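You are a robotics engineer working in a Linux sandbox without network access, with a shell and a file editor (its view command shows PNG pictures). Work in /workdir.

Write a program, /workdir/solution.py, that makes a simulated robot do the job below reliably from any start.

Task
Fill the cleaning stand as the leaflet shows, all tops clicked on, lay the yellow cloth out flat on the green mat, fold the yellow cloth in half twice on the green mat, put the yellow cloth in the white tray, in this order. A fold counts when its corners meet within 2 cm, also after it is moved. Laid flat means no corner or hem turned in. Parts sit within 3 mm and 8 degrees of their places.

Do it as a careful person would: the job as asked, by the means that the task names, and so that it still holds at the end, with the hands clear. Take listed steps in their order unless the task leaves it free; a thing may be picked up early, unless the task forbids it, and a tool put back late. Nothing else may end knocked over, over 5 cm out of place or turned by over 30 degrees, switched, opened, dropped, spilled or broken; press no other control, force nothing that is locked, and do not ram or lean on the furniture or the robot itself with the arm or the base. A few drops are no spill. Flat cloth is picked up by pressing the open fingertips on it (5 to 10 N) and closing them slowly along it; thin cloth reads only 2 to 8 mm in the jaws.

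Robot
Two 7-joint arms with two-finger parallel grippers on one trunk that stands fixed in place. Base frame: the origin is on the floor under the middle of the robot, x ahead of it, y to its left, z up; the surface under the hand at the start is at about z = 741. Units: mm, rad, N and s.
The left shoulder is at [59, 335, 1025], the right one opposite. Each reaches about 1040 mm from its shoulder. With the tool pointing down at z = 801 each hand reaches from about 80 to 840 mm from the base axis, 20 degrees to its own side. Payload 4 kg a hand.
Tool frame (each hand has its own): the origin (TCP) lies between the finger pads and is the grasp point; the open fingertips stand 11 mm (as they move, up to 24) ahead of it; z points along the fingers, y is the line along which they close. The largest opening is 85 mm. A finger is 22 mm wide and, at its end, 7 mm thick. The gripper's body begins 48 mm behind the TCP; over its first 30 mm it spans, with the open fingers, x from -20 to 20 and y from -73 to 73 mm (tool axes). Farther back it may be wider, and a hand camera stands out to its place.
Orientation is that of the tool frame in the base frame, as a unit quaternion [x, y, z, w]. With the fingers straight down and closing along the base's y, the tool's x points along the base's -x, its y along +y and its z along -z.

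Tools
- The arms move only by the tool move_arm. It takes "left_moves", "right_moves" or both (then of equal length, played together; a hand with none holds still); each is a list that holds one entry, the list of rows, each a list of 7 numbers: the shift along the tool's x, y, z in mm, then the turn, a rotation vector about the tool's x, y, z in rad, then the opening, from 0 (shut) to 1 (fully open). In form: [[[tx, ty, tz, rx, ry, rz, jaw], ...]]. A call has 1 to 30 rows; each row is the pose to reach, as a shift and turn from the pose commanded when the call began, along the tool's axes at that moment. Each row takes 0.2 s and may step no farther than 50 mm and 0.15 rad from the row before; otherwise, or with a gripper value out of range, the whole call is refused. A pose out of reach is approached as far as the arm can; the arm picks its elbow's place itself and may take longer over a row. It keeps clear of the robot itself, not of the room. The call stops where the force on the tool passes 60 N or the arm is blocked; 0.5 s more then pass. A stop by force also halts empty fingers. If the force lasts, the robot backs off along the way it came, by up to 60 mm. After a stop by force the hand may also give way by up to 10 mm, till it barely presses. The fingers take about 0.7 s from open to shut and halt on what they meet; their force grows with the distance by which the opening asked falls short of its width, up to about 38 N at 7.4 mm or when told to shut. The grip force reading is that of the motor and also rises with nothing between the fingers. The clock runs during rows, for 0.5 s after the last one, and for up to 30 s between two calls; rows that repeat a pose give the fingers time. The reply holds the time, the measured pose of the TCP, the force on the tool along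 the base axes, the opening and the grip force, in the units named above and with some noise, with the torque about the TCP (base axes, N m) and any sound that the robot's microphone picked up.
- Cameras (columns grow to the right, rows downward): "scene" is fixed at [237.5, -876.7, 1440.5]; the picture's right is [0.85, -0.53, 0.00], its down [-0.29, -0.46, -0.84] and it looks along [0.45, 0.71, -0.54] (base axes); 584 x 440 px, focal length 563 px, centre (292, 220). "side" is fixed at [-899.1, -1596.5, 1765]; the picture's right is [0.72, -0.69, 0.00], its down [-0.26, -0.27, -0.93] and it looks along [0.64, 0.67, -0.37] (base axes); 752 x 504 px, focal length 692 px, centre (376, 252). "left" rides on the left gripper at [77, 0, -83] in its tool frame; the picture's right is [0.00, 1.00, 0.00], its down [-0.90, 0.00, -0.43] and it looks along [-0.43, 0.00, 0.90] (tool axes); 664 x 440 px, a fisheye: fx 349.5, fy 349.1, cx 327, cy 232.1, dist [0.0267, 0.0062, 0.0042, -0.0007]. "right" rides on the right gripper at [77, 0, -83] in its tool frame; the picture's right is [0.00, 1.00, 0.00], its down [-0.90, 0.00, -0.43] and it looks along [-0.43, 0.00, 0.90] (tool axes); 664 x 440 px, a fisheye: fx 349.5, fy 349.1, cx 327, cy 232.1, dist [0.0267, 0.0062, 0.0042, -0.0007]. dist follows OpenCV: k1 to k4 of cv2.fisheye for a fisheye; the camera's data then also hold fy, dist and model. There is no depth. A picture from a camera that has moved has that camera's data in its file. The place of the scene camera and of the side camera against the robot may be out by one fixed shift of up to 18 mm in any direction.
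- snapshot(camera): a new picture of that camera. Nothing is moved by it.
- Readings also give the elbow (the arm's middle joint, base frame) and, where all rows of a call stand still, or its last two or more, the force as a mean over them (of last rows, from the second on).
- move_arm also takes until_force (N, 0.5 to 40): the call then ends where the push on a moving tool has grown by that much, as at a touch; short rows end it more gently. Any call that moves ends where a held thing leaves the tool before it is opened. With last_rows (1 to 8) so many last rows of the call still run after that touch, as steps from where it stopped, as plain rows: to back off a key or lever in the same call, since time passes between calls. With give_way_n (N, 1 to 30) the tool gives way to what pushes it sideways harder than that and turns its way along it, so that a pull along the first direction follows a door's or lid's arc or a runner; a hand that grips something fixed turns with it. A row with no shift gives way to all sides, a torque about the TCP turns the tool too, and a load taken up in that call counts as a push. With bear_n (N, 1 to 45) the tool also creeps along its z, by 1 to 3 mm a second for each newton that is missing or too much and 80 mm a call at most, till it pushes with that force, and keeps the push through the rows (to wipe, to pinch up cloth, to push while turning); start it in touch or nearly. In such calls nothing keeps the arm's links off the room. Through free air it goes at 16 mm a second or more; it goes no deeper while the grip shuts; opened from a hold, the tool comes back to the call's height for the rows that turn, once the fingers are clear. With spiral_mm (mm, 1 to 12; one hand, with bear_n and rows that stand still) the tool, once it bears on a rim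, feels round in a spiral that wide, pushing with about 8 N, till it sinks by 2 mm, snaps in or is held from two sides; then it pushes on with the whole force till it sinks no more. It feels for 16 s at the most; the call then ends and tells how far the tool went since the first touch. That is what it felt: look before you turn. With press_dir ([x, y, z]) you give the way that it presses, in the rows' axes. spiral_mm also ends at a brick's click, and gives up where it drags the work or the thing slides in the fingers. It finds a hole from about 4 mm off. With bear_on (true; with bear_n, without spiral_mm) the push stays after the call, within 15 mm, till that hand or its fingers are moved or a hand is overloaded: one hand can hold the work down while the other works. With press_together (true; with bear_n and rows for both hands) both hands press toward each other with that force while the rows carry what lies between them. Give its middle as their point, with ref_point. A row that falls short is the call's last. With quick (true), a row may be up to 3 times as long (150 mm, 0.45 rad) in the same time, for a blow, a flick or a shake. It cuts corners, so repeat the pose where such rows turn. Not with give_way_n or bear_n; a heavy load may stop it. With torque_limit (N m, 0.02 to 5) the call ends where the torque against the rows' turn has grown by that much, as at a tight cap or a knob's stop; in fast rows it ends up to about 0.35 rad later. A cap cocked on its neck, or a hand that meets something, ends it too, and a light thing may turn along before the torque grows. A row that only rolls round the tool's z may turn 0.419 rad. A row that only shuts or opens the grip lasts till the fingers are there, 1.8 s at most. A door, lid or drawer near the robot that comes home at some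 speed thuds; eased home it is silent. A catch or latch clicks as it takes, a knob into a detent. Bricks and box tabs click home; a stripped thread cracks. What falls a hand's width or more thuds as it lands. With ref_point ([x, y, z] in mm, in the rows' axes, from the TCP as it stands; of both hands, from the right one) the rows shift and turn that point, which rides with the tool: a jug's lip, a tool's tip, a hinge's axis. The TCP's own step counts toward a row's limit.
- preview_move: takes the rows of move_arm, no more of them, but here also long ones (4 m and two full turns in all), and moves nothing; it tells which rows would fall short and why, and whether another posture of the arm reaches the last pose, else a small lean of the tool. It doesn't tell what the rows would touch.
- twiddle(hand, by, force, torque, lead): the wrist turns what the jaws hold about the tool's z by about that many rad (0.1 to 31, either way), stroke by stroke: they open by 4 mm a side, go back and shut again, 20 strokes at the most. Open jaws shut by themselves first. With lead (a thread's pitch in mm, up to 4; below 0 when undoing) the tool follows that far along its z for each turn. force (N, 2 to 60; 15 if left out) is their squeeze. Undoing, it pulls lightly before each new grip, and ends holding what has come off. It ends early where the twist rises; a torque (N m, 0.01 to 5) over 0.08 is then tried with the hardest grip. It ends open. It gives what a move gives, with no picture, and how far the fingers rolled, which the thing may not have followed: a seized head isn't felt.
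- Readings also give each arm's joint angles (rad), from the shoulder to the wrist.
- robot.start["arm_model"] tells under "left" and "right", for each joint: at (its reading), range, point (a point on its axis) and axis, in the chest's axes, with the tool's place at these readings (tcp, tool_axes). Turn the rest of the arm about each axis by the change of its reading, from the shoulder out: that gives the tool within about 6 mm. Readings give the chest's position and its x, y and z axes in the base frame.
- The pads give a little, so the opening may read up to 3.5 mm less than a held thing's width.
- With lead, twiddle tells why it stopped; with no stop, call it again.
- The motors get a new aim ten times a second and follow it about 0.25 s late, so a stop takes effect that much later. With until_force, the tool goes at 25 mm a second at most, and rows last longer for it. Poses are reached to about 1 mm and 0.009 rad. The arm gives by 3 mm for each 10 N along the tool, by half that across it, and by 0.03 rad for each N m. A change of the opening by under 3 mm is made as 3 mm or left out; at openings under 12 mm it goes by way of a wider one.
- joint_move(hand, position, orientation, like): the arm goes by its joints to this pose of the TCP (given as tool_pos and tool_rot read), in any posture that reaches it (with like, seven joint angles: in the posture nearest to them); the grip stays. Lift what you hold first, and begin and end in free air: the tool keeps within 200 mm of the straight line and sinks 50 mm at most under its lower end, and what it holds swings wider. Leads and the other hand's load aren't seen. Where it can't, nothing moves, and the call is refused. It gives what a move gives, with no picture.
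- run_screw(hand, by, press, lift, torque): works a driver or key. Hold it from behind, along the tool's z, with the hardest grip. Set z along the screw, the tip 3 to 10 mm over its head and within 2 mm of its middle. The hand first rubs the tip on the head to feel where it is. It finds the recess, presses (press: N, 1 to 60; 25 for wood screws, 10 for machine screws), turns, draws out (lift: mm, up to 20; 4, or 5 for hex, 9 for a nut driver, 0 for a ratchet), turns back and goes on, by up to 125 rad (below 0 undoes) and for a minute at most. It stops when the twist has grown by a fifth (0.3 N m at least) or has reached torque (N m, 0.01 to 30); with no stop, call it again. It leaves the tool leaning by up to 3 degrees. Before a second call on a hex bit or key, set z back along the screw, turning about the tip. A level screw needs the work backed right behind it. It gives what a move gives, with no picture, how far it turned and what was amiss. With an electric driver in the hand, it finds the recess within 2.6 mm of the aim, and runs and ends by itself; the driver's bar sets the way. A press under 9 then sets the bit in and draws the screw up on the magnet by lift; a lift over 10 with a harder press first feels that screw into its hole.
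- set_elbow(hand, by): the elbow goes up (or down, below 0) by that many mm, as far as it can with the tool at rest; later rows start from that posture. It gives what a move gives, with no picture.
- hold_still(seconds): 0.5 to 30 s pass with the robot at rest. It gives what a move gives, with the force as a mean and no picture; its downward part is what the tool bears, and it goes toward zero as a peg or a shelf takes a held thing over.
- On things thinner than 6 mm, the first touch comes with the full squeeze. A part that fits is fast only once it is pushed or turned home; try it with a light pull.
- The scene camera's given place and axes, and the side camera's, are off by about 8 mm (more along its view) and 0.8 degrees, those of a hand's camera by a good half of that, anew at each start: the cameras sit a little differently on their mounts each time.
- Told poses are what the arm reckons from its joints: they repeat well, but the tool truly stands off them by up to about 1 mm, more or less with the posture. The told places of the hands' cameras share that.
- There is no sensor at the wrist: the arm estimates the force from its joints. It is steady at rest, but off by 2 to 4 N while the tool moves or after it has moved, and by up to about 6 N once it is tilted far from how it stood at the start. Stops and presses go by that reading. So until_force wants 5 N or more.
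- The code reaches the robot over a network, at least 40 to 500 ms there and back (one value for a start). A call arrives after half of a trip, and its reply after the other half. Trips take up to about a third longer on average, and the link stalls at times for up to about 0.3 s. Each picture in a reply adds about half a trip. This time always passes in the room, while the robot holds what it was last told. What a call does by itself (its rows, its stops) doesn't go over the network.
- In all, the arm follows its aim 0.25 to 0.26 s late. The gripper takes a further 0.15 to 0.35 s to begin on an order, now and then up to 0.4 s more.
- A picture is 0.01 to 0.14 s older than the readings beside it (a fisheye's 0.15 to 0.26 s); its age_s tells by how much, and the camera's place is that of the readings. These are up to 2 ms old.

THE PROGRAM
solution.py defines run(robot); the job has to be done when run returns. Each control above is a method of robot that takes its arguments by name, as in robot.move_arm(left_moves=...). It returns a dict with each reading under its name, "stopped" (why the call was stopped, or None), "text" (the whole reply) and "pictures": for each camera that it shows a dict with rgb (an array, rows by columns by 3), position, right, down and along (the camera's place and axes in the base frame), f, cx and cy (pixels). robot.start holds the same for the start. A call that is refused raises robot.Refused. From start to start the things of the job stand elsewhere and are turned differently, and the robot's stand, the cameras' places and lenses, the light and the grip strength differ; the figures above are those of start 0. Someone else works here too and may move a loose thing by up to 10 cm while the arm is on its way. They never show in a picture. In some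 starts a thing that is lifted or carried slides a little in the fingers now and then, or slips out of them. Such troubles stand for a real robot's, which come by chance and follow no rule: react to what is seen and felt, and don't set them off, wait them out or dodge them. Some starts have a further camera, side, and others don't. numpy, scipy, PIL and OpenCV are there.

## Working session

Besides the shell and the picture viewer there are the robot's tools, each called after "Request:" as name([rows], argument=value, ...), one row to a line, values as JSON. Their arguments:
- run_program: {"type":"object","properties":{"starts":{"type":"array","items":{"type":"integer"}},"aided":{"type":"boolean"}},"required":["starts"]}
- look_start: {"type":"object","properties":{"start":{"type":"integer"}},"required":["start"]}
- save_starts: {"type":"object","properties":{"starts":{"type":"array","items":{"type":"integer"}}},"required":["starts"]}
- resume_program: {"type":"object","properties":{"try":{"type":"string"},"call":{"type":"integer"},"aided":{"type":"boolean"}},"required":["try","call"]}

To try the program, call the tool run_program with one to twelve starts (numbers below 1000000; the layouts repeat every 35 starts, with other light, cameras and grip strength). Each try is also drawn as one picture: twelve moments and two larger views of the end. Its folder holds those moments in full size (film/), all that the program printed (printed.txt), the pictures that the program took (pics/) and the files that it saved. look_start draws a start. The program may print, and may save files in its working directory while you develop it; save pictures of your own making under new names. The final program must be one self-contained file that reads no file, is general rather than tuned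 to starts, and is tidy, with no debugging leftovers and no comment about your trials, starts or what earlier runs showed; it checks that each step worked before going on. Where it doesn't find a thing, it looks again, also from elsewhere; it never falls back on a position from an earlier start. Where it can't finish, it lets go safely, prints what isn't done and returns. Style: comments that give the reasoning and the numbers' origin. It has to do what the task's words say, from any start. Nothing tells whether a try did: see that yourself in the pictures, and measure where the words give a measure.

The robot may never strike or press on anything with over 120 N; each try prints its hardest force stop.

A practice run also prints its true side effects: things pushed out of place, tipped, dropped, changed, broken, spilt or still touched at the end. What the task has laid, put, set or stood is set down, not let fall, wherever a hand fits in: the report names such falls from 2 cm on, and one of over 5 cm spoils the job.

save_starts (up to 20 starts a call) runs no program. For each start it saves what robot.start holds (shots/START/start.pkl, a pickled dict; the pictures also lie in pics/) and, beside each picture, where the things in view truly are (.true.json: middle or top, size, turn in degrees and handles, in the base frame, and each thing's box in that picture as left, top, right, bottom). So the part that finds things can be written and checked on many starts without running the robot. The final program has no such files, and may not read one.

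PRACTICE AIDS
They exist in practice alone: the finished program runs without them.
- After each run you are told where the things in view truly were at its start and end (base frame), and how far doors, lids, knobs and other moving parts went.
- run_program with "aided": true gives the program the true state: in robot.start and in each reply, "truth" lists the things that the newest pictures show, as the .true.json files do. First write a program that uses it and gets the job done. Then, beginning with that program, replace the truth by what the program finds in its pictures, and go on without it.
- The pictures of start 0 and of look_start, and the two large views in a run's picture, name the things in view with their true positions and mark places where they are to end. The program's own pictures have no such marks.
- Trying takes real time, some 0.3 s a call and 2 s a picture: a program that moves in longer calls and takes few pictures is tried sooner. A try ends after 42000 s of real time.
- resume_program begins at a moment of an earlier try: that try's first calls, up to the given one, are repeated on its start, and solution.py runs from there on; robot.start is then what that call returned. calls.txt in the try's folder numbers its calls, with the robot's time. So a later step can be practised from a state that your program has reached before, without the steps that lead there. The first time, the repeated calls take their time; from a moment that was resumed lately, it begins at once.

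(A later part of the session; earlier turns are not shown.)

Request:
run_program(starts=[65,95,74,75,79,80,81,82,83,92,94,66], aided=true)

```text
start 65: the program ran to its end; ended at 1682 s after 604 calls; force stops 0; side effects: none; picture: runs/088_start65/film.png
truly, at the start (base frame, mm): screen spray bottle middle [368.0, 294.0, 791.0], turned 98.0 degrees; dust blower bulb middle [471.0, 392.0, 787.0], turned -80.0 degrees; glue remover bottle middle [567.0, 281.0, 781.0], turned 156.0 degrees; swab tube middle [506.0, 281.0, 784.0], turned -24.0 degrees; lens brush middle [462.0, 289.0, 781.0], turned -61.0 degrees; spray cap middle [529.0, 404.0, 760.0], turned -82.0 degrees; blower nozzle middle [706.0, 435.0, 755.0], turned 137.0 degrees; dropper cap middle [482.0, 476.0, 756.0], turned -176.0 degrees; swab cap middle [349.0, 404.0, 756.0], turned -161.0 degrees; yellow cloth middle [533.0, -325.0, 765.0], its own corners [[613.0, -289.0, 748.0], [596.0, -372.0, 749.0], [455.0, -341.0, 748.0], [435.0, -233.0, 748.0]], 29% lying open; green mat top [569.0, 17.0, 749.0], turned -88.0 degrees; tray top [865.0, -278.0, 751.0], turned -65.0 degrees; cleaning stand middle [627.0, 350.0, 762.0], turned -88.0 degrees; white tray middle [865.0, -278.0, 759.0], turned -65.0 degrees
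truly, at the end (base frame, mm): screen spray bottle middle [623.0, 425.0, 799.0], turned 97.0 degrees; dust blower bulb middle [625.0, 371.0, 795.0], turned -83.0 degrees; glue remover bottle middle [626.0, 324.0, 789.0], turned 75.0 degrees; swab tube middle [627.0, 289.0, 792.0], turned -59.0 degrees; lens brush middle [628.0, 259.0, 789.0], turned -61.0 degrees; spray cap middle [623.0, 425.0, 834.0], turned -95.0 degrees; blower nozzle middle [625.0, 371.0, 849.0], turned -132.0 degrees; dropper cap middle [626.0, 324.0, 818.0], turned -72.0 degrees; swab cap middle [627.0, 289.0, 824.0], turned -162.0 degrees; yellow cloth middle [870.0, -273.0, 758.0], its own corners [[799.0, -205.0, 752.0], [801.0, -214.0, 757.0], [803.0, -209.0, 757.0], [799.0, -204.0, 754.0]], 23% lying open; green mat top [569.0, 17.0, 749.0], turned -88.0 degrees; tray top [865.0, -278.0, 751.0], turned -65.0 degrees; teal mailer left inner wall middle [527.0, -596.0, 748.0], turned to 0.0 degrees (shut 90.0, open 0.0); teal mailer left wall top middle [529.0, -634.0, 748.0], turned to 0.0 degrees (shut 90.0, open 0.0); teal mailer left front ear middle [431.0, -683.0, 748.0], turned to -0.0 degrees (shut 90.0, open 0.0); teal mailer left outer wall middle [530.0, -672.0, 748.0], turned to 0.0 degrees (shut 90.0, open 0.0)
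truly, parts that move: teal mailer left inner wall turns from 90 (shut) to 0 (open) degrees: 0 at the start, 0 to 0 on the way, 0 at the end; teal mailer left wall top turns from 90 (shut) to 0 (open) degrees: 0 at the start, 0 to 0 on the way, 0 at the end; teal mailer left front ear turns from 90 (shut) to 0 (open) degrees: -0 at the start, -0 to -0 on the way, -0 at the end; teal mailer left outer wall turns from 90 (shut) to 0 (open) degrees: 0 at the start, 0 to 0 on the way, 0 at the end; teal mailer left back ear turns from 90 (shut) to 0 (open) degrees: 0 at the start, 0 to 0 on the way, 0 at the end; teal mailer left lid wing turns from 90 (shut) to 0 (open) degrees: 0 at the start, 0 to 0 on the way, 0 at the end
real 2443 s; Done.

start 95: the program ran to its end; ended at 1440 s after 671 calls; force stops 0; side effects: none; picture: runs/088_start95/film.png
truly, at the start (base frame, mm): screen spray bottle middle [577.0, 452.0, 781.0], turned -69.0 degrees; dust blower bulb middle [643.0, 503.0, 777.0], turned 159.0 degrees; glue remover bottle middle [581.0, 504.0, 771.0], turned -66.0 degrees; swab tube middle [596.0, 287.0, 774.0], turned 99.0 degrees; lens brush middle [640.0, 390.0, 771.0], turned -78.0 degrees; spray cap middle [508.0, 492.0, 750.0], turned 171.0 degrees; blower nozzle middle [546.0, 401.0, 745.0], turned -166.0 degrees; dropper cap middle [543.0, 294.0, 746.0], turned 41.0 degrees; swab cap middle [674.0, 428.0, 746.0], turned -74.0 degrees; yellow cloth middle [638.0, -362.0, 756.0], its own corners [[722.0, -338.0, 738.0], [688.0, -415.0, 739.0], [544.0, -385.0, 744.0], [566.0, -260.0, 738.0]], 27% lying open; green mat top [699.0, 51.0, 739.0], turned -86.0 degrees; tray top [1023.0, -204.0, 741.0], turned -110.0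 degrees; cleaning stand middle [746.0, 385.0, 752.0], turned -86.0 degrees
truly, at the end (base frame, mm): screen spray bottle middle [740.0, 461.0, 789.0], turned -70.0 degrees; dust blower bulb middle [745.0, 407.0, 785.0], turned 125.0 degrees; glue remover bottle middle [747.0, 361.0, 779.0], turned -65.0 degrees; swab tube middle [751.0, 325.0, 782.0], turned 99.0 degrees; lens brush middle [752.0, 295.0, 779.0], turned -78.0 degrees; spray cap middle [740.0, 461.0, 824.0], turned 170.0 degrees; blower nozzle middle [745.0, 407.0, 839.0], turned -98.0 degrees; dropper cap middle [747.0, 361.0, 808.0], turned 76.0 degrees; swab cap middle [751.0, 325.0, 814.0], turned -142.0 degrees; yellow cloth middle [1005.0, -205.0, 746.0], its own corners [[973.0, -117.0, 742.0], [980.0, -109.0, 752.0], [979.0, -105.0, 742.0], [974.0, -114.0, 744.0]], 26% lying open; green mat top [699.0, 51.0, 739.0], turned -86.0 degrees; tray top [1023.0, -204.0, 741.0], turned -110.0 degrees; teal mailer left front ear middle [586.0, -654.0, 738.0], turned to -0.0 degrees (shut 90.0, open 0.0); teal mailer left inner wall middle [679.0, -564.0, 738.0], turned to 0.0 degrees (shut 90.0, open 0.0); teal mailer left wall top middle [682.0, -601.0, 738.0], turned to 0.0 degrees (shut 90.0, open 0.0); teal mailer left outer wall middle [685.0, -639.0, 738.0], turned to 0.0 degrees (shut 90.0, open 0.0)
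truly, parts that move: teal mailer left front ear turns from 90 (shut) to 0 (open) degrees: -0 at the start, -0 to -0 on the way, -0 at the end; teal mailer left inner wall turns from 90 (shut) to 0 (open) degrees: 0 at the start, 0 to 0 on the way, 0 at the end; teal mailer left wall top turns from 90 (shut) to 0 (open) degrees: 0 at the start, 0 to 0 on the way, 0 at the end; teal mailer left outer wall turns from 90 (shut) to 0 (open) degrees: 0 at the start, 0 to 0 on the way, 0 at the end; teal mailer left back ear turns from 90 (shut) to 0 (open) degrees: 0 at the start, 0 to 0 on the way, 0 at the end; teal mailer left lid wing turns from 90 (shut) to 0 (open) degrees: 0 at the start, 0 to 0 on the way, 0 at the end
real 2823 s; Done.

start 74: the program ran to its end; ended at 1456 s after 639 calls; force stops 0; side effects: none; picture: runs/088_start74/film.png
truly, at the start (base frame, mm): screen spray bottle middle [458.0, 427.0, 791.0], turned 82.0 degrees; dust blower bulb middle [495.0, 318.0, 788.0], turned 137.0 degrees; glue remover bottle middle [517.0, 385.0, 781.0], turned 27.0 degrees; swab tube middle [443.0, 259.0, 784.0], turned 94.0 degrees; lens brush middle [584.0, 211.0, 782.0], turned -99.0 degrees; spray cap middle [583.0, 376.0, 760.0], turned -162.0 degrees; blower nozzle middle [507.0, 234.0, 755.0], turned 53.0 degrees; dropper cap middle [630.0, 402.0, 756.0], turned 145.0 degrees; swab cap middle [560.0, 165.0, 756.0], turned 57.0 degrees; yellow cloth middle [495.0, -432.0, 768.0], its own corners [[565.0, -382.0, 748.0], [564.0, -467.0, 748.0], [445.0, -502.0, 748.0], [514.0, -378.0, 760.0]], 22% lying open; green mat top [579.0, -69.0, 749.0], turned -95.0 degrees; tray top [791.0, -409.0, 751.0], turned -75.0 degrees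; cleaning stand middle [676.0, 254.0, 762.0], turned -95.0 degrees
truly, at the end (base frame, mm): screen spray bottle middle [682.0, 331.0, 799.0], turned 80.0 degrees; dust blower bulb middle [678.0, 277.0, 796.0], turned 143.0 degrees; glue remover bottle middle [674.0, 230.0, 789.0], turned 25.0 degrees; swab tube middle [671.0, 195.0, 792.0], turned 95.0 degrees; lens brush middle [668.0, 165.0, 790.0], turned -99.0 degrees; spray cap middle [682.0, 331.0, 834.0], turned -163.0 degrees; blower nozzle middle [678.0, 277.0, 849.0], turned 71.0 degrees; dropper cap middle [674.0, 230.0, 818.0], turned 74.0 degrees; swab cap middle [671.0, 195.0, 824.0], turned 57.0 degrees; yellow cloth middle [786.0, -405.0, 756.0], its own corners [[699.0, -353.0, 752.0], [701.0, -356.0, 756.0], [701.0, -355.0, 758.0], [705.0, -353.0, 761.0]], 25% lying open; green mat top [579.0, -69.0, 749.0], turned -95.0 degrees; tray top [791.0, -409.0, 751.0], turned -75.0 degrees; teal mailer left inner wall middle [465.0, -673.0, 749.0], turned to 0.0 degrees (shut 90.0, open 0.0); teal mailer left wall top middle [462.0, -710.0, 749.0], turned to 0.0 degrees (shut 90.0, open 0.0); teal mailer left front ear middle [359.0, -748.0, 749.0], turned to -0.0 degrees (shut 90.0, open 0.0); teal mailer left outer wall middle [459.0, -748.0, 749.0], turned to 0.0 degrees (shut 90.0, open 0.0)
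truly, parts that move: teal mailer left inner wall turns from 90 (shut) to 0 (open) degrees: 0 at the start, 0 to 0 on the way, 0 at the end; teal mailer left wall top turns from 90 (shut) to 0 (open) degrees: 0 at the start, 0 to 0 on the way, 0 at the end; teal mailer left front ear turns from 90 (shut) to 0 (open) degrees: -0 at the start, -0 to -0 on the way, -0 at the end; teal mailer left outer wall turns from 90 (shut) to 0 (open) degrees: 0 at the start, 0 to 0 on the way, 0 at the end; teal mailer left back ear turns from 90 (shut) to 0 (open) degrees: 0 at the start, 0 to 0 on the way, 0 at the end; teal mailer left lid wing turns from 90 (shut) to 0 (open) degrees: 0 at the start, 0 to 0 on the way, 0 at the end
real 2225 s; Done.

start 75: the program ran to its end; ended at 1148 s after 536 calls; force stops 0; side effects: none; picture: runs/088_start75/film.png
truly, at the start (base frame, mm): screen spray bottle middle [444.0, 449.0, 783.0], turned -26.0 degrees; dust blower bulb middle [575.0, 371.0, 780.0], turned 55.0 degrees; glue remover bottle middle [695.0, 441.0, 773.0], turned -28.0 degrees; swab tube middle [455.0, 305.0, 776.0], turned 66.0 degrees; lens brush middle [550.0, 216.0, 774.0], turned -84.0 degrees; spray cap middle [440.0, 361.0, 752.0], turned -4.0 degrees; blower nozzle middle [602.0, 214.0, 747.0], turned -72.0 degrees; dropper cap middle [545.0, 260.0, 748.0], turned -137.0 degrees; swab cap middle [519.0, 311.0, 748.0], turned 98.0 degrees; yellow cloth middle [579.0, -385.0, 758.0], its own corners [[658.0, -386.0, 744.0], [599.0, -453.0, 741.0], [518.0, -378.0, 740.0], [534.0, -272.0, 740.0]], 24% lying open; green mat top [651.0, -45.0, 741.0], turned -91.0 degrees; tray top [811.0, -400.0, 743.0], turned -74.0 degrees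; cleaning stand middle [724.0, 284.0, 754.0], turned -91.0 degrees
truly, at the end (base frame, mm): screen spray bottle middle [726.0, 360.0, 791.0], turned -28.0 degrees; dust blower bulb middle [725.0, 306.0, 788.0], turned 52.0 degrees; glue remover bottle middle [724.0, 259.0, 781.0], turned -30.0 degrees; swab tube middle [723.0, 224.0, 784.0], turned 66.0 degrees; lens brush middle [723.0, 194.0, 782.0], turned -85.0 degrees; spray cap middle [726.0, 360.0, 826.0], turned -4.0 degrees; blower nozzle middle [725.0, 306.0, 841.0], turned 48.0 degrees; dropper cap middle [724.0, 259.0, 810.0], turned 62.0 degrees; swab cap middle [723.0, 224.0, 816.0], turned 99.0 degrees; yellow cloth middle [814.0, -396.0, 749.0], its own corners [[733.0, -355.0, 744.0], [728.0, -342.0, 749.0], [725.0, -342.0, 744.0], [731.0, -352.0, 746.0]], 25% lying open; green mat top [651.0, -45.0, 741.0], turned -91.0 degrees; tray top [811.0, -400.0, 743.0], turned -74.0 degrees; teal mailer left inner wall middle [580.0, -656.0, 741.0], turned to 0.0 degrees (shut 90.0, open 0.0); teal mailer left front ear middle [480.0, -738.0, 741.0], turned to -0.0 degrees (shut 90.0, open 0.0); teal mailer left wall top middle [580.0, -693.0, 741.0], turned to 0.0 degrees (shut 90.0, open 0.0); teal mailer left outer wall middle [580.0, -731.0, 741.0], turned to 0.0 degrees (shut 90.0, open 0.0)
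truly, parts that move: teal mailer left inner wall turns from 90 (shut) to 0 (open) degrees: 0 at the start, 0 to 0 on the way, 0 at the end; teal mailer left front ear turns from 90 (shut) to 0 (open) degrees: -0 at the start, -0 to -0 on the way, -0 at the end; teal mailer left wall top turns from 90 (shut) to 0 (open) degrees: 0 at the start, 0 to 0 on the way, 0 at the end; teal mailer left outer wall turns from 90 (shut) to 0 (open) degrees: 0 at the start, 0 to 0 on the way, 0 at the end; teal mailer left back ear turns from 90 (shut) to 0 (open) degrees: 0 at the start, 0 to 0 on the way, 0 at the end; teal mailer left lid wing turns from 90 (shut) to 0 (open) degrees: 0 at the start, 0 to 0 on the way, 0 at the end
real 1886 s; Done.

start 79: the program ran to its end; ended at 1692 s after 729 calls; force stops 0; side effects: none; picture: runs/088_start79/film.png
truly, at the start (base frame, mm): screen spray bottle middle [533.0, 370.0, 794.0], turned 117.0 degrees; dust blower bulb middle [562.0, 461.0, 790.0], turned 165.0 degrees; glue remover bottle middle [540.0, 229.0, 783.0], turned 165.0 degrees; swab tube middle [591.0, 222.0, 786.0], turned -89.0 degrees; lens brush middle [476.0, 279.0, 784.0], turned -113.0 degrees; spray cap middle [591.0, 352.0, 762.0], turned -99.0 degrees; blower nozzle middle [464.0, 436.0, 757.0], turned -171.0 degrees; dropper cap middle [566.0, 522.0, 758.0], turned -71.0 degrees; swab cap middle [548.0, 280.0, 758.0], turned -37.0 degrees; yellow cloth middle [530.0, -365.0, 768.0], its own corners [[615.0, -366.0, 757.0], [562.0, -432.0, 750.0], [451.0, -357.0, 750.0], [530.0, -256.0, 753.0]], 29% lying open; green mat top [620.0, 6.0, 752.0], turned -89.0 degrees; tray top [860.0, -318.0, 753.0], turned -85.0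 degrees; cleaning stand middle [683.0, 337.0, 764.0], turned -89.0 degrees
truly, at the end (base frame, mm): screen spray bottle middle [682.0, 413.0, 801.0], turned 118.0 degrees; dust blower bulb middle [682.0, 360.0, 798.0], turned 163.0 degrees; glue remover bottle middle [684.0, 312.0, 791.0], turned 130.0 degrees; swab tube middle [684.0, 277.0, 794.0], turned -93.0 degrees; lens brush middle [684.0, 247.0, 792.0], turned -114.0 degrees; spray cap middle [682.0, 413.0, 837.0], turned -75.0 degrees; blower nozzle middle [682.0, 360.0, 852.0], turned 136.0 degrees; dropper cap middle [684.0, 312.0, 820.0], turned 83.0 degrees; swab cap middle [684.0, 277.0, 827.0], turned -43.0 degrees; yellow cloth middle [864.0, -316.0, 758.0], its own corners [[801.0, -246.0, 754.0], [795.0, -246.0, 759.0], [793.0, -242.0, 758.0], [801.0, -243.0, 756.0]], 26% lying open; green mat top [620.0, 6.0, 752.0], turned -89.0 degrees; tray top [860.0, -318.0, 753.0], turned -85.0 degrees; teal mailer left inner wall middle [568.0, -607.0, 751.0], turned to 0.0 degrees (shut 90.0, open 0.0); teal mailer left front ear middle [470.0, -693.0, 751.0], turned to -0.0 degrees (shut 90.0, open 0.0); teal mailer left wall top middle [569.0, -645.0, 751.0], turned to 0.0 degrees (shut 90.0, open 0.0); teal mailer left outer wall middle [570.0, -682.0, 751.0], turned to 0.0 degrees (shut 90.0, open 0.0)
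truly, parts that move: teal mailer left inner wall turns from 90 (shut) to 0 (open) degrees: 0 at the start, 0 to 0 on the way, 0 at the end; teal mailer left front ear turns from 90 (shut) to 0 (open) degrees: -0 at the start, -0 to -0 on the way, -0 at the end; teal mailer left wall top turns from 90 (shut) to 0 (open) degrees: 0 at the start, 0 to 0 on the way, 0 at the end; teal mailer left outer wall turns from 90 (shut) to 0 (open) degrees: 0 at the start, 0 to 0 on the way, 0 at the end; teal mailer left back ear turns from 90 (shut) to 0 (open) degrees: 0 at the start, 0 to 0 on the way, 0 at the end; teal mailer left lid wing turns from 90 (shut) to 0 (open) degrees: 0 at the start, 0 to 0 on the way, 0 at the end
real 2339 s; Done.

start 80: the program ran to its end; ended at 1103 s after 490 calls; force stops 0; side effects: none; picture: runs/088_start80/film.png
truly, at the start (base frame, mm): screen spray bottle middle [511.0, 361.0, 791.0], turned 135.0 degrees; dust blower bulb middle [583.0, 409.0, 788.0], turned -88.0 degrees; glue remover bottle middle [489.0, 486.0, 781.0], turned 162.0 degrees; swab tube middle [544.0, 481.0, 784.0], turned 134.0 degrees; lens brush middle [514.0, 305.0, 782.0], turned -55.0 degrees; spray cap middle [397.0, 448.0, 760.0], turned -100.0 degrees; blower nozzle middle [437.0, 238.0, 755.0], turned -7.0 degrees; dropper cap middle [592.0, 330.0, 756.0], turned -55.0 degrees; swab cap middle [528.0, 243.0, 756.0], turned 121.0 degrees; yellow cloth middle [512.0, -416.0, 767.0], its own corners [[579.0, -343.0, 748.0], [606.0, -436.0, 748.0], [458.0, -468.0, 748.0], [502.0, -327.0, 748.0]], 25% lying open; green mat top [598.0, -8.0, 749.0], turned -90.0 degrees; tray top [843.0, -336.0, 751.0], turned -80.0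 degrees; cleaning stand middle [671.0, 321.0, 762.0], turned -90.0 degrees; white tray middle [843.0, -336.0, 760.0], turned -80.0 degrees
truly, at the end (base frame, mm): screen spray bottle middle [672.0, 397.0, 799.0], turned 135.0 degrees; dust blower bulb middle [672.0, 344.0, 796.0], turned -110.0 degrees; glue remover bottle middle [671.0, 296.0, 789.0], turned 124.0 degrees; swab tube middle [671.0, 262.0, 792.0], turned 133.0 degrees; lens brush middle [671.0, 233.0, 790.0], turned -55.0 degrees; spray cap middle [672.0, 397.0, 834.0], turned -102.0 degrees; blower nozzle middle [672.0, 344.0, 849.0], turned 61.0 degrees; dropper cap middle [671.0, 296.0, 818.0], turned 48.0 degrees; swab cap middle [671.0, 262.0, 824.0], turned 121.0 degrees; yellow cloth middle [847.0, -334.0, 755.0], its own corners [[768.0, -276.0, 752.0], [771.0, -276.0, 761.0], [768.0, -273.0, 756.0], [768.0, -277.0, 754.0]], 26% lying open; green mat top [598.0, -8.0, 749.0], turned -90.0 degrees; tray top [843.0, -336.0, 751.0], turned -80.0 degrees; teal mailer left inner wall middle [529.0, -619.0, 749.0], turned to 0.0 degrees (shut 90.0, open 0.0); teal mailer left wall top middle [529.0, -657.0, 749.0], turned to 0.0 degrees (shut 90.0, open 0.0); teal mailer left front ear middle [429.0, -702.0, 749.0], turned to -0.0 degrees (shut 90.0, open 0.0); teal mailer left outer wall middle [529.0, -695.0, 749.0], turned to 0.0 degrees (shut 90.0, open 0.0)
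truly, parts that move: teal mailer left inner wall turns from 90 (shut) to 0 (open) degrees: 0 at the start, 0 to 0 on the way, 0 at the end; teal mailer left wall top turns from 90 (shut) to 0 (open) degrees: 0 at the start, 0 to 0 on the way, 0 at the end; teal mailer left front ear turns from 90 (shut) to 0 (open) degrees: -0 at the start, -0 to -0 on the way, -0 at the end; teal mailer left outer wall turns from 90 (shut) to 0 (open) degrees: 0 at the start, 0 to 0 on the way, 0 at the end; teal mailer left back ear turns from 90 (shut) to 0 (open) degrees: 0 at the start, 0 to 0 on the way, 0 at the end; teal mailer left lid wing turns from 90 (shut) to 0 (open) degrees: 0 at the start, 0 to 0 on the way, 0 at the end
real 1654 s; Done.

start 81: the program ran to its end; ended at 1133 s after 490 calls; force stops 0; side effects: none; picture: runs/088_start81/film.png
truly, at the start (base frame, mm): screen spray bottle middle [676.0, 348.0, 778.0], turned 81.0 degrees; dust blower bulb middle [634.0, 281.0, 774.0], turned 43.0 degrees; glue remover bottle middle [487.0, 325.0, 768.0], turned -66.0 degrees; swab tube middle [559.0, 495.0, 771.0], turned 140.0 degrees; lens brush middle [614.0, 386.0, 768.0], turned -85.0 degrees; spray cap middle [537.0, 417.0, 747.0], turned 176.0 degrees; blower nozzle middle [659.0, 427.0, 742.0], turned 159.0 degrees; dropper cap middle [546.0, 351.0, 742.0], turned 2.0 degrees; swab cap middle [458.0, 388.0, 743.0], turned -153.0 degrees; yellow cloth middle [546.0, -329.0, 755.0], its own corners [[619.0, -282.0, 740.0], [623.0, -362.0, 740.0], [500.0, -387.0, 734.0], [509.0, -237.0, 747.0]], 24% lying open; green mat top [655.0, 37.0, 736.0], turned -95.0 degrees; tray top [860.0, -316.0, 738.0], turned -62.0 degrees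; cleaning stand middle [756.0, 358.0, 749.0], turned -95.0 degrees
truly, at the end (base frame, mm): screen spray bottle middle [763.0, 433.0, 786.0], turned 81.0 degrees; dust blower bulb middle [757.0, 380.0, 782.0], turned 40.0 degrees; glue remover bottle middle [752.0, 333.0, 776.0], turned -65.0 degrees; swab tube middle [750.0, 298.0, 779.0], turned 140.0 degrees; lens brush middle [746.0, 268.0, 776.0], turned -84.0 degrees; spray cap middle [763.0, 433.0, 821.0], turned 176.0 degrees; blower nozzle middle [757.0, 380.0, 836.0], turned -110.0 degrees; dropper cap middle [752.0, 333.0, 804.0], turned -120.0 degrees; swab cap middle [750.0, 298.0, 811.0], turned -153.0 degrees; yellow cloth middle [863.0, -306.0, 742.0], its own corners [[781.0, -255.0, 742.0], [782.0, -263.0, 747.0], [777.0, -256.0, 738.0], [777.0, -255.0, 740.0]], 26% lying open; green mat top [655.0, 37.0, 736.0], turned -95.0 degrees; tray top [860.0, -316.0, 738.0], turned -62.0 degrees; teal mailer left inner wall middle [533.0, -566.0, 735.0], turned to 0.0 degrees (shut 90.0, open 0.0); teal mailer left front ear middle [425.0, -640.0, 735.0], turned to -0.0 degrees (shut 90.0, open 0.0); teal mailer left wall top middle [529.0, -603.0, 735.0], turned to 0.0 degrees (shut 90.0, open 0.0); teal mailer left outer wall middle [525.0, -641.0, 735.0], turned to 0.0 degrees (shut 90.0, open 0.0)
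truly, parts that move: teal mailer left inner wall turns from 90 (shut) to 0 (open) degrees: 0 at the start, 0 to 0 on the way, 0 at the end; teal mailer left front ear turns from 90 (shut) to 0 (open) degrees: -0 at the start, -0 to -0 on the way, -0 at the end; teal mailer left wall top turns from 90 (shut) to 0 (open) degrees: 0 at the start, 0 to 0 on the way, 0 at the end; teal mailer left outer wall turns from 90 (shut) to 0 (open) degrees: 0 at the start, 0 to 0 on the way, 0 at the end; teal mailer left back ear turns from 90 (shut) to 0 (open) degrees: 0 at the start, 0 to 0 on the way, 0 at the end; teal mailer left lid wing turns from 90 (shut) to 0 (open) degrees: 0 at the start, 0 to 0 on the way, 0 at the end
real 1597 s; Done.

start 82: the program ran to its end; ended at 1440 s after 603 calls; force stops 0; side effects: none; picture: runs/088_start82/film.png
truly, at the start (base frame, mm): screen spray bottle middle [586.0, 413.0, 793.0], turned 96.0 degrees; dust blower bulb middle [614.0, 477.0, 789.0], turned 0.0 degrees; glue remover bottle middle [600.0, 312.0, 782.0], turned 58.0 degrees; swab tube middle [519.0, 389.0, 785.0], turned -94.0 degrees; lens brush middle [455.0, 269.0, 783.0], turned -102.0 degrees; spray cap middle [607.0, 230.0, 761.0], turned -116.0 degrees; blower nozzle middle [515.0, 310.0, 756.0], turned -163.0 degrees; dropper cap middle [484.0, 228.0, 757.0], turned -72.0 degrees; swab cap middle [473.0, 374.0, 757.0], turned 146.0 degrees; yellow cloth middle [557.0, -347.0, 765.0], its own corners [[640.0, -328.0, 749.0], [600.0, -404.0, 750.0], [479.0, -362.0, 749.0], [492.0, -232.0, 749.0]], 32% lying open; green mat top [638.0, 6.0, 750.0], turned -91.0 degrees; tray top [838.0, -325.0, 752.0], turned -59.0 degrees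; cleaning stand middle [715.0, 335.0, 763.0], turned -91.0 degrees; white tray middle [838.0, -325.0, 761.0], turned -59.0 degrees
truly, at the end (base frame, mm): screen spray bottle middle [715.0, 411.0, 800.0], turned 109.0 degrees; dust blower bulb middle [715.0, 357.0, 797.0], turned -4.0 degrees; glue remover bottle middle [713.0, 310.0, 790.0], turned 57.0 degrees; swab tube middle [714.0, 275.0, 793.0], turned -95.0 degrees; lens brush middle [713.0, 245.0, 791.0], turned -102.0 degrees; spray cap middle [715.0, 411.0, 836.0], turned -116.0 degrees; blower nozzle middle [715.0, 358.0, 851.0], turned -100.0 degrees; dropper cap middle [713.0, 310.0, 819.0], turned -104.0 degrees; swab cap middle [714.0, 275.0, 826.0], turned 146.0 degrees; yellow cloth middle [841.0, -322.0, 757.0], its own corners [[750.0, -281.0, 753.0], [760.0, -282.0, 761.0], [753.0, -280.0, 757.0], [749.0, -278.0, 755.0]], 26% lying open; green mat top [638.0, 6.0, 750.0], turned -91.0 degrees; tray top [838.0, -325.0, 752.0], turned -59.0 degrees; teal mailer left inner wall middle [562.0, -604.0, 750.0], turned to 0.0 degrees (shut 90.0, open 0.0); teal mailer left front ear middle [461.0, -685.0, 750.0], turned to -0.0 degrees (shut 90.0, open 0.0); teal mailer left wall top middle [561.0, -641.0, 750.0], turned to 0.0 degrees (shut 90.0, open 0.0); teal mailer left outer wall middle [561.0, -679.0, 750.0], turned to 0.0 degrees (shut 90.0, open 0.0)
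truly, parts that move: teal mailer left inner wall turns from 90 (shut) to 0 (open) degrees: 0 at the start, 0 to 0 on the way, 0 at the end; teal mailer left front ear turns from 90 (shut) to 0 (open) degrees: -0 at the start, -0 to -0 on the way, -0 at the end; teal mailer left wall top turns from 90 (shut) to 0 (open) degrees: 0 at the start, 0 to 0 on the way, 0 at the end; teal mailer left outer wall turns from 90 (shut) to 0 (open) degrees: 0 at the start, 0 to 0 on the way, 0 at the end; teal mailer left back ear turns from 90 (shut) to 0 (open) degrees: 0 at the start, 0 to 0 on the way, 0 at the end; teal mailer left lid wing turns from 90 (shut) to 0 (open) degrees: 0 at the start, 0 to 0 on the way, 0 at the end
real 2169 s; Done.

start 83: the program ran to its end; ended at 2475 s after 981 calls; force stops 0; side effects: none; picture: runs/088_start83/film.png
truly, at the start (base frame, mm): screen spray bottle middle [474.0, 407.0, 792.0], turned 150.0 degrees; dust blower bulb middle [590.0, 210.0, 788.0], turned 110.0 degrees; glue remover bottle middle [396.0, 182.0, 782.0], turned 99.0 degrees; swab tube middle [601.0, 341.0, 785.0], turned 43.0 degrees; lens brush middle [487.0, 179.0, 782.0], turned -73.0 degrees; spray cap middle [551.0, 368.0, 761.0], turned -66.0 degrees; blower nozzle middle [580.0, 292.0, 756.0], turned 172.0 degrees; dropper cap middle [478.0, 355.0, 756.0], turned 90.0 degrees; swab cap middle [526.0, 249.0, 757.0], turned -167.0 degrees; yellow cloth middle [479.0, -476.0, 766.0], its own corners [[548.0, -405.0, 753.0], [542.0, -496.0, 749.0], [417.0, -536.0, 749.0], [434.0, -398.0, 754.0]], 26% lying open; green mat top [607.0, -65.0, 750.0], turned -93.0 degrees; tray top [855.0, -384.0, 752.0], turned -59.0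 degrees; cleaning stand middle [692.0, 262.0, 763.0], turned -93.0 degrees
truly, at the end (base frame, mm): screen spray bottle middle [694.0, 338.0, 800.0], turned 151.0 degrees; dust blower bulb middle [693.0, 285.0, 796.0], turned 106.0 degrees; glue remover bottle middle [691.0, 236.0, 790.0], turned 99.0 degrees; swab tube middle [690.0, 202.0, 793.0], turned 43.0 degrees; lens brush middle [688.0, 173.0, 790.0], turned -74.0 degrees; spray cap middle [694.0, 338.0, 835.0], turned -67.0 degrees; blower nozzle middle [693.0, 285.0, 850.0], turned -106.0 degrees; dropper cap middle [691.0, 236.0, 818.0], turned -122.0 degrees; swab cap middle [690.0, 202.0, 825.0], turned -167.0 degrees; yellow cloth middle [861.0, -381.0, 759.0], its own corners [[771.0, -337.0, 753.0], [784.0, -340.0, 754.0], [769.0, -351.0, 754.0], [772.0, -336.0, 755.0]], 25% lying open; green mat top [607.0, -65.0, 750.0], turned -93.0 degrees; tray top [855.0, -384.0, 752.0], turned -59.0 degrees; teal mailer left inner wall middle [516.0, -673.0, 749.0], turned to 0.0 degrees (shut 90.0, open 0.0); teal mailer left wall top middle [515.0, -710.0, 749.0], turned to 0.0 degrees (shut 90.0, open 0.0); teal mailer left front ear middle [413.0, -752.0, 749.0], turned to -0.0 degrees (shut 90.0, open 0.0); teal mailer left outer wall middle [513.0, -748.0, 749.0], turned to 0.0 degrees (shut 90.0, open 0.0)
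truly, parts that move: teal mailer left inner wall turns from 90 (shut) to 0 (open) degrees: 0 at the start, 0 to 0 on the way, 0 at the end; teal mailer left wall top turns from 90 (shut) to 0 (open) degrees: 0 at the start, 0 to 0 on the way, 0 at the end; teal mailer left front ear turns from 90 (shut) to 0 (open) degrees: -0 at the start, -0 to -0 on the way, -0 at the end; teal mailer left outer wall turns from 90 (shut) to 0 (open) degrees: 0 at the start, 0 to 0 on the way, 0 at the end; teal mailer left back ear turns from 90 (shut) to 0 (open) degrees: 0 at the start, 0 to 0 on the way, 0 at the end; teal mailer left lid wing turns from 90 (shut) to 0 (open) degrees: 0 at the start, 0 to 0 on the way, 0 at the end
real 4907 s; Not done: spread, fold and put away the yellow cloth. Reason: dev time limit.

start 92: the program ran to its end; ended at 1156 s after 500 calls; force stops 0; side effects: none; picture: runs/088_start92/film.png
truly, at the start (base frame, mm): screen spray bottle middle [530.0, 463.0, 779.0], turned 88.0 degrees; dust blower bulb middle [594.0, 286.0, 775.0], turned -100.0 degrees; glue remover bottle middle [441.0, 376.0, 769.0], turned -114.0 degrees; swab tube middle [511.0, 400.0, 772.0], turned 45.0 degrees; lens brush middle [543.0, 290.0, 769.0], turned -67.0 degrees; spray cap middle [469.0, 304.0, 748.0], turned 125.0 degrees; blower nozzle middle [553.0, 387.0, 743.0], turned -88.0 degrees; dropper cap middle [532.0, 247.0, 744.0], turned 102.0 degrees; swab cap middle [610.0, 394.0, 744.0], turned 116.0 degrees; yellow cloth middle [542.0, -362.0, 751.0], its own corners [[624.0, -334.0, 754.0], [602.0, -415.0, 737.0], [459.0, -407.0, 736.0], [451.0, -262.0, 736.0]], 34% lying open; green mat top [625.0, -23.0, 737.0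], turned -91.0 degrees; tray top [887.0, -361.0, 739.0], turned -116.0 degrees; cleaning stand middle [702.0, 306.0, 750.0], turned -91.0 degrees
truly, at the end (base frame, mm): screen spray bottle middle [704.0, 381.0, 787.0], turned 89.0 degrees; dust blower bulb middle [703.0, 328.0, 783.0], turned -136.0 degrees; glue remover bottle middle [702.0, 280.0, 777.0], turned -113.0 degrees; swab tube middle [700.0, 245.0, 780.0], turned 46.0 degrees; lens brush middle [700.0, 215.0, 777.0], turned -67.0 degrees; spray cap middle [704.0, 381.0, 822.0], turned 126.0 degrees; blower nozzle middle [703.0, 328.0, 837.0], turned 20.0 degrees; dropper cap middle [702.0, 280.0, 806.0], turned -116.0 degrees; swab cap middle [700.0, 245.0, 812.0], turned 94.0 degrees; yellow cloth middle [896.0, -348.0, 743.0], its own corners [[871.0, -254.0, 740.0], [869.0, -257.0, 745.0], [870.0, -251.0, 743.0], [871.0, -250.0, 742.0]], 26% lying open; green mat top [625.0, -23.0, 737.0], turned -91.0 degrees; tray top [887.0, -361.0, 739.0], turned -116.0 degrees; teal mailer left inner wall middle [548.0, -633.0, 736.0], turned to 0.0 degrees (shut 90.0, open 0.0); teal mailer left wall top middle [547.0, -670.0, 736.0], turned to 0.0 degrees (shut 90.0, open 0.0); teal mailer left front ear middle [446.0, -714.0, 736.0], turned to -0.0 degrees (shut 90.0, open 0.0); teal mailer left outer wall middle [546.0, -708.0, 736.0], turned to 0.0 degrees (shut 90.0, open 0.0)
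truly, parts that move: teal mailer left inner wall turns from 90 (shut) to 0 (open) degrees: 0 at the start, 0 to 0 on the way, 0 at the end; teal mailer left wall top turns from 90 (shut) to 0 (open) degrees: 0 at the start, 0 to 0 on the way, 0 at the end; teal mailer left front ear turns from 90 (shut) to 0 (open) degrees: -0 at the start, -0 to -0 on the way, -0 at the end; teal mailer left outer wall turns from 90 (shut) to 0 (open) degrees: 0 at the start, 0 to 0 on the way, 0 at the end; teal mailer left back ear turns from 90 (shut) to 0 (open) degrees: 0 at the start, 0 to 0 on the way, 0 at the end; teal mailer left lid wing turns from 90 (shut) to 0 (open) degrees: 0 at the start, 0 to 0 on the way, 0 at the end
real 1520 s; Done.

start 94: the program ran to its end; ended at 925 s after 412 calls; force stops 0; side effects: cl blower tip on the floor; picture: runs/088_start94/film.png
truly, at the start (base frame, mm): screen spray bottle middle [530.0, 151.0, 789.0], turned 128.0 degrees; dust blower bulb middle [614.0, 171.0, 785.0], turned 180.0 degrees; glue remover bottle middle [645.0, 286.0, 779.0], turned 166.0 degrees; swab tube middle [469.0, 323.0, 782.0], turned -176.0 degrees; lens brush middle [596.0, 236.0, 779.0], turned -65.0 degrees; spray cap middle [544.0, 293.0, 758.0], turned 157.0 degrees; blower nozzle middle [575.0, 373.0, 753.0], turned -50.0 degrees; dropper cap middle [492.0, 240.0, 753.0], turned -107.0 degrees; swab cap middle [495.0, 368.0, 754.0], turned 27.0 degrees; yellow cloth middle [502.0, -446.0, 761.0], its own corners [[588.0, -444.0, 746.0], [538.0, -512.0, 746.0], [429.0, -439.0, 746.0], [463.0, -324.0, 746.0]], 30% lying open; green mat top [624.0, -89.0, 747.0], turned -94.0 degrees; tray top [759.0, -468.0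, 749.0], turned -88.0 degrees; cleaning stand middle [718.0, 235.0, 760.0], turned -94.0 degrees; white tray middle [759.0, -468.0, 757.0], turned -88.0 degrees
truly, at the end (base frame, mm): screen spray bottle middle [723.0, 311.0, 797.0], turned 128.0 degrees; dust blower bulb middle [718.0, 257.0, 793.0], turned 180.0 degrees; glue remover bottle middle [716.0, 210.0, 787.0], turned 108.0 degrees; swab tube middle [712.0, 175.0, 790.0], turned -177.0 degrees; lens brush middle [710.0, 145.0, 787.0], turned -64.0 degrees; spray cap middle [723.0, 311.0, 832.0], turned 158.0 degrees; blower nozzle middle [324.0, 372.0, 11.0], turned -80.0 degrees; dropper cap middle [716.0, 210.0, 815.0], turned -109.0 degrees; swab cap middle [712.0, 175.0, 822.0], turned 26.0 degrees; yellow cloth middle [502.0, -446.0, 761.0], its own corners [[588.0, -444.0, 746.0], [538.0, -512.0, 746.0], [429.0, -439.0, 746.0], [463.0, -324.0, 746.0]], 30% lying open; green mat top [624.0, -89.0, 747.0], turned -94.0 degrees; tray top [759.0, -468.0, 749.0], turned -88.0 degrees; teal mailer left inner wall middle [515.0, -694.0, 746.0], turned to 0.0 degrees (shut 90.0, open 0.0); teal mailer left wall top middle [512.0, -731.0, 746.0], turned to 0.0 degrees (shut 90.0, open 0.0); teal mailer left front ear middle [409.0, -770.0, 746.0], turned to -0.0 degrees (shut 90.0, open 0.0); teal mailer left outer wall middle [509.0, -769.0, 746.0], turned to 0.0 degrees (shut 90.0, open 0.0)
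truly, parts that move: teal mailer left inner wall turns from 90 (shut) to 0 (open) degrees: 0 at the start, 0 to 0 on the way, 0 at the end; teal mailer left wall top turns from 90 (shut) to 0 (open) degrees: 0 at the start, 0 to 0 on the way, 0 at the end; teal mailer left front ear turns from 90 (shut) to 0 (open) degrees: -0 at the start, -0 to -0 on the way, -0 at the end; teal mailer left outer wall turns from 90 (shut) to 0 (open) degrees: 0 at the start, 0 to 0 on the way, 0 at the end
real 847 s; Not done: fill the cleaning stand; spread, fold and put away the yellow cloth. Reason: the blower nozzle is no longer where it was.

start 66: the program ran to its end; ended at 1240 s after 553 calls; force stops 0; side effects: none; picture: runs/088_start66/film.png
truly, at the start (base frame, mm): screen spray bottle middle [634.0, 449.0, 793.0], turned 47.0 degrees; dust blower bulb middle [565.0, 268.0, 789.0], turned -134.0 degrees; glue remover bottle middle [541.0, 428.0, 783.0], turned -150.0 degrees; swab tube middle [496.0, 208.0, 786.0], turned -5.0 degrees; lens brush middle [422.0, 227.0, 783.0], turned -124.0 degrees; spray cap middle [473.0, 276.0, 762.0], turned 9.0 degrees; blower nozzle middle [560.0, 354.0, 757.0], turned -169.0 degrees; dropper cap middle [426.0, 284.0, 757.0], turned 167.0 degrees; swab cap middle [605.0, 183.0, 758.0], turned -158.0 degrees; yellow cloth middle [481.0, -411.0, 766.0], its own corners [[559.0, -376.0, 749.0], [530.0, -453.0, 750.0], [403.0, -446.0, 749.0], [385.0, -319.0, 749.0]], 30% lying open; green mat top [589.0, -32.0, 751.0], turned -91.0 degrees; tray top [753.0, -380.0, 753.0], turned -91.0 degrees; cleaning stand middle [663.0, 297.0, 764.0], turned -91.0 degrees
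truly, at the end (base frame, mm): screen spray bottle middle [663.0, 372.0, 801.0], turned 47.0 degrees; dust blower bulb middle [664.0, 320.0, 797.0], turned -136.0 degrees; glue remover bottle middle [663.0, 271.0, 791.0], turned -150.0 degrees; swab tube middle [663.0, 237.0, 794.0], turned -5.0 degrees; lens brush middle [662.0, 206.0, 791.0], turned -125.0 degrees; spray cap middle [663.0, 372.0, 836.0], turned -38.0 degrees; blower nozzle middle [664.0, 320.0, 851.0], turned -135.0 degrees; dropper cap middle [663.0, 271.0, 819.0], turned 60.0 degrees; swab cap middle [663.0, 237.0, 826.0], turned -111.0 degrees; yellow cloth middle [758.0, -371.0, 758.0], its own corners [[695.0, -293.0, 753.0], [706.0, -298.0, 761.0], [704.0, -294.0, 760.0], [694.0, -290.0, 755.0]], 26% lying open; green mat top [589.0, -32.0, 751.0], turned -91.0 degrees; tray top [753.0, -380.0, 753.0], turned -91.0 degrees; teal mailer left inner wall middle [517.0, -643.0, 750.0], turned to 0.0 degrees (shut 90.0, open 0.0); teal mailer left wall top middle [517.0, -680.0, 750.0], turned to 0.0 degrees (shut 90.0, open 0.0); teal mailer left front ear middle [417.0, -725.0, 750.0], turned to -0.0 degrees (shut 90.0, open 0.0); teal mailer left outer wall middle [516.0, -718.0, 750.0], turned to 0.0 degrees (shut 90.0, open 0.0)
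truly, parts that move: teal mailer left inner wall turns from 90 (shut) to 0 (open) degrees: 0 at the start, 0 to 0 on the way, 0 at the end; teal mailer left wall top turns from 90 (shut) to 0 (open) degrees: 0 at the start, 0 to 0 on the way, 0 at the end; teal mailer left front ear turns from 90 (shut) to 0 (open) degrees: -0 at the start, -0 to -0 on the way, -0 at the end; teal mailer left outer wall turns from 90 (shut) to 0 (open) degrees: 0 at the start, 0 to 0 on the way, 0 at the end; teal mailer left back ear turns from 90 (shut) to 0 (open) degrees: 0 at the start, 0 to 0 on the way, 0 at the end; teal mailer left lid wing turns from 90 (shut) to 0 (open) degrees: 0 at the start, 0 to 0 on the way, 0 at the end
real 2064 s; Done.
```

```bash
cd /workdir; python3 dev/cs.py 88 | cut -c1-900
```

```text
65: stand(1 troubles) | .29#83 r2.5 l2.5 c305 .47#93 !(no second corner lies open) r1.9 c319 l1.9 c316 .61#109 P1.9 .74#112 | .98#113 FLAT P2.5/2.5 | .50#119 oh25/26 R(3,3,0.97,0) F3.1:9.8/3.1:2.7 | .25#128 S8 R(-0.5,6,0.98,0) E4.0 S10 | .24#134 S11 R(6,0.5,0.93,0) in3 Done.
66: stand(0 troubles) | .29#73 r1.7 l1.7 c308 .46#84 !(no second corner lies open) r2.1 c302 l2.1 c304 .56#101 P2.3 .77#104 | .99#105 FLAT P2.3/2.3 | .49#111 oh25/25 R(1.,4,0.97,0) F2.7:12.4/2.7:2.4 | .25#120 S9 R(-2,4,0.99,0) E3.1 S9 | .25#126 S16 R(10,0.5,0.93,0) in-11 Done.
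74: stand(0 troubles) | .21#77 r2.1 l3.6 c186 r2.1 c213 l1.5 c361 .55#101 P2.5 .70#104 | .95#105 f1.3 P6.5/11.2 .79#111 | 1.00#112 FLAT P2.5/2.5 | .50#118 oh26/23 R(8,3,0.96,0) F3.6:0.7/2.5:10.1 !(e strip's end slipped from the fingers) | .49#122 oh25/24 R(9,3,0.95,0) F2.9:8.7/3.2:2.5 | .26#131 S10 R(3,8,0.96,0) E7.2 S10 | .25#137 S11 R(3,0.97,0.96,0) in-28 Done.
75: stand(0 troubles) | .23#71 r2.4 l2.4 c303 .47#83 !(no second corner lies open) r2.0 c324 l2.0 c312 .61#99 P2.4 .79#102 | 1.00#103 FLAT P2.4/2.4 | .50#109 oh25/26 R(2,4,0.97,0) F2.8:8.3/3.2:1.4 | .26#118 S17 R(5,10,0.96,0) E4.8 S16 | .25#124 S16 R(3,2,0.96,0) in-20 Done.
79: stand(4 troubles) | .28#114 r2.3 l2.1 c297 .48#123 !(no second corner lies open) r2.1 c323 l2.1 c331 .68#140 P2.1 .79#143 | .99#144 FLAT P2.3/2.3 | .50#150 oh23/24 R(5,4,0.97,0) F2.8:10.8/3.2:2.3 | .26#159 S12 R(2,10,0.96,0) E4.8 S12 | .25#165 S10 R(7,2,0.95,0) in-11 Done.
80: stand(0 troubles) | .24#74 r2.4 l2.0 c293 .42#83 P2.4 .77#86 | 1.00#87 FLAT P2.4/2.4 | .50#93 oh23/24 R(5,4,0.97,0) F3.2:3.7/2.4:10.1 | .26#102 S9 R(3,7,0.96,0) E4.8 S9 | .25#108 S9 R(2,2,0.98,0) in-22 Done.
81: stand(0 troubles) | .23#71 r2.9 l2.0 c304 .48#81 P2.3 .79#84 | .99#85 FLAT P2.3/2.3 | .50#91 oh26/28 R(3,4,0.96,0) F3.2:1.3/2.9:3.0 | .26#100 S12 R(1,5,0.98,0) E5.2 S12 | .25#106 S13 R(4,0.78,0.97,0) in-6 Done.
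82: stand(1 troubles) | .31#84 r0.0 P2.0 l2.0 c312 .47#95 !(no second corner lies open) r2.0 c309 l2.0 c299 .50#111 P2.4 .78#114 | .99#115 FLAT P2.4/2.4 | .50#121 oh24/26 R(6,4,0.97,0) F2.4:43.8/2.7:3.2 | .26#130 S10 R(0.5,6,0.98,0) E5.3 S9 | .25#136 S14 R(3,0.9,0.96,0) in-11 Done.
83: stand(1 troubles) | .25#83 r3.3 l2.0 c294 .43#92 P2.6 .63#95 | .85#96 f1.2 P3.3/8.9 .65#102 | 1.01#103 FLAT P2.3/2.6 | .51#109 oh25/40 R(7,14,0.91,0) P2.0 l2.0 c243 r2.0 c307 l1.7 c306 .39#135 P2.3 .55#138 | .87#139 f1.5 P6.9/5.0 .76#145 | .99#146 FLAT P2.3/2.6 | .51#152 oh21/13 R(17,0.47,0.96,0) P9.6 l1.7 c308 .55#163 P2.3 .74#166 | .99#167 FLAT P2.3/2.3 | .49#173 oh23/17 R(7,0.31,0.97,179) P2.0 l2.0 c234 r2.0 c327 l2.0 c317 .68#199 P2.3 .80#202 | .99#203 FLAT P2.3/2.6 | .49#209 oh27/22 R(4,0.02,0.97,80) F2.3:15.1/2.6:6.7 | .26#218 S30 R(0.97,13,0.95,2) E5.3 S20 NOT:he yellow cloth. Reason: dev time limit.
92: stand(1 troubles) | .33#77 r0.0 P2.1 l2.1 c324 .45#87 P2.3 .78#90 | 1.00#91 FLAT P2.3/2.3 | .50#97 oh23/26 R(6,4,0.97,0) F3.1:2.6/2.3:42.1 | .26#106 S7 R(2,6,0.98,0) E3.6 S8 | .25#112 S8 R(2,-0.1,0.97,0) in-12 Done.
94: | | | | | | | | | | | !(commanded pose is now the measured one) | !(lower nozzle is no longer where it was) | !(lower nozzle is no longer where it was) | !(lower nozzle is no longer where it was) | !(lower nozzle is no longer where it was) | !(lower nozzle is no longer where it was) | !(lower nozzle is no longer where it was) NOT:blower nozzle is no longer where it was.
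95: stand(0 troubles) | .27#73 r2.3 l2.0 c291 .43#83 !(no second corner lies open) r2.0 c309 l2.0 c302 .57#101 P4.3 !(the cloth is not in the fingers) r2.0 c310 l1.7 c327 .56#118 P4.0 !(the cloth is not in the fingers) r2.0 c309 l1.7 c317 .60#134 P2.0 .77#137 | .99#138 FLAT P2.3/2.3 | .49#144 oh26/26 R(-2,2,0.98,0) F3.3:2.4/2.6:3.0 | .26#153 S22 R(4,10,0.94,0) E5.0 S21 | .25#159 S15 R(2,0.6,0.97,0) in-16 Done.
```

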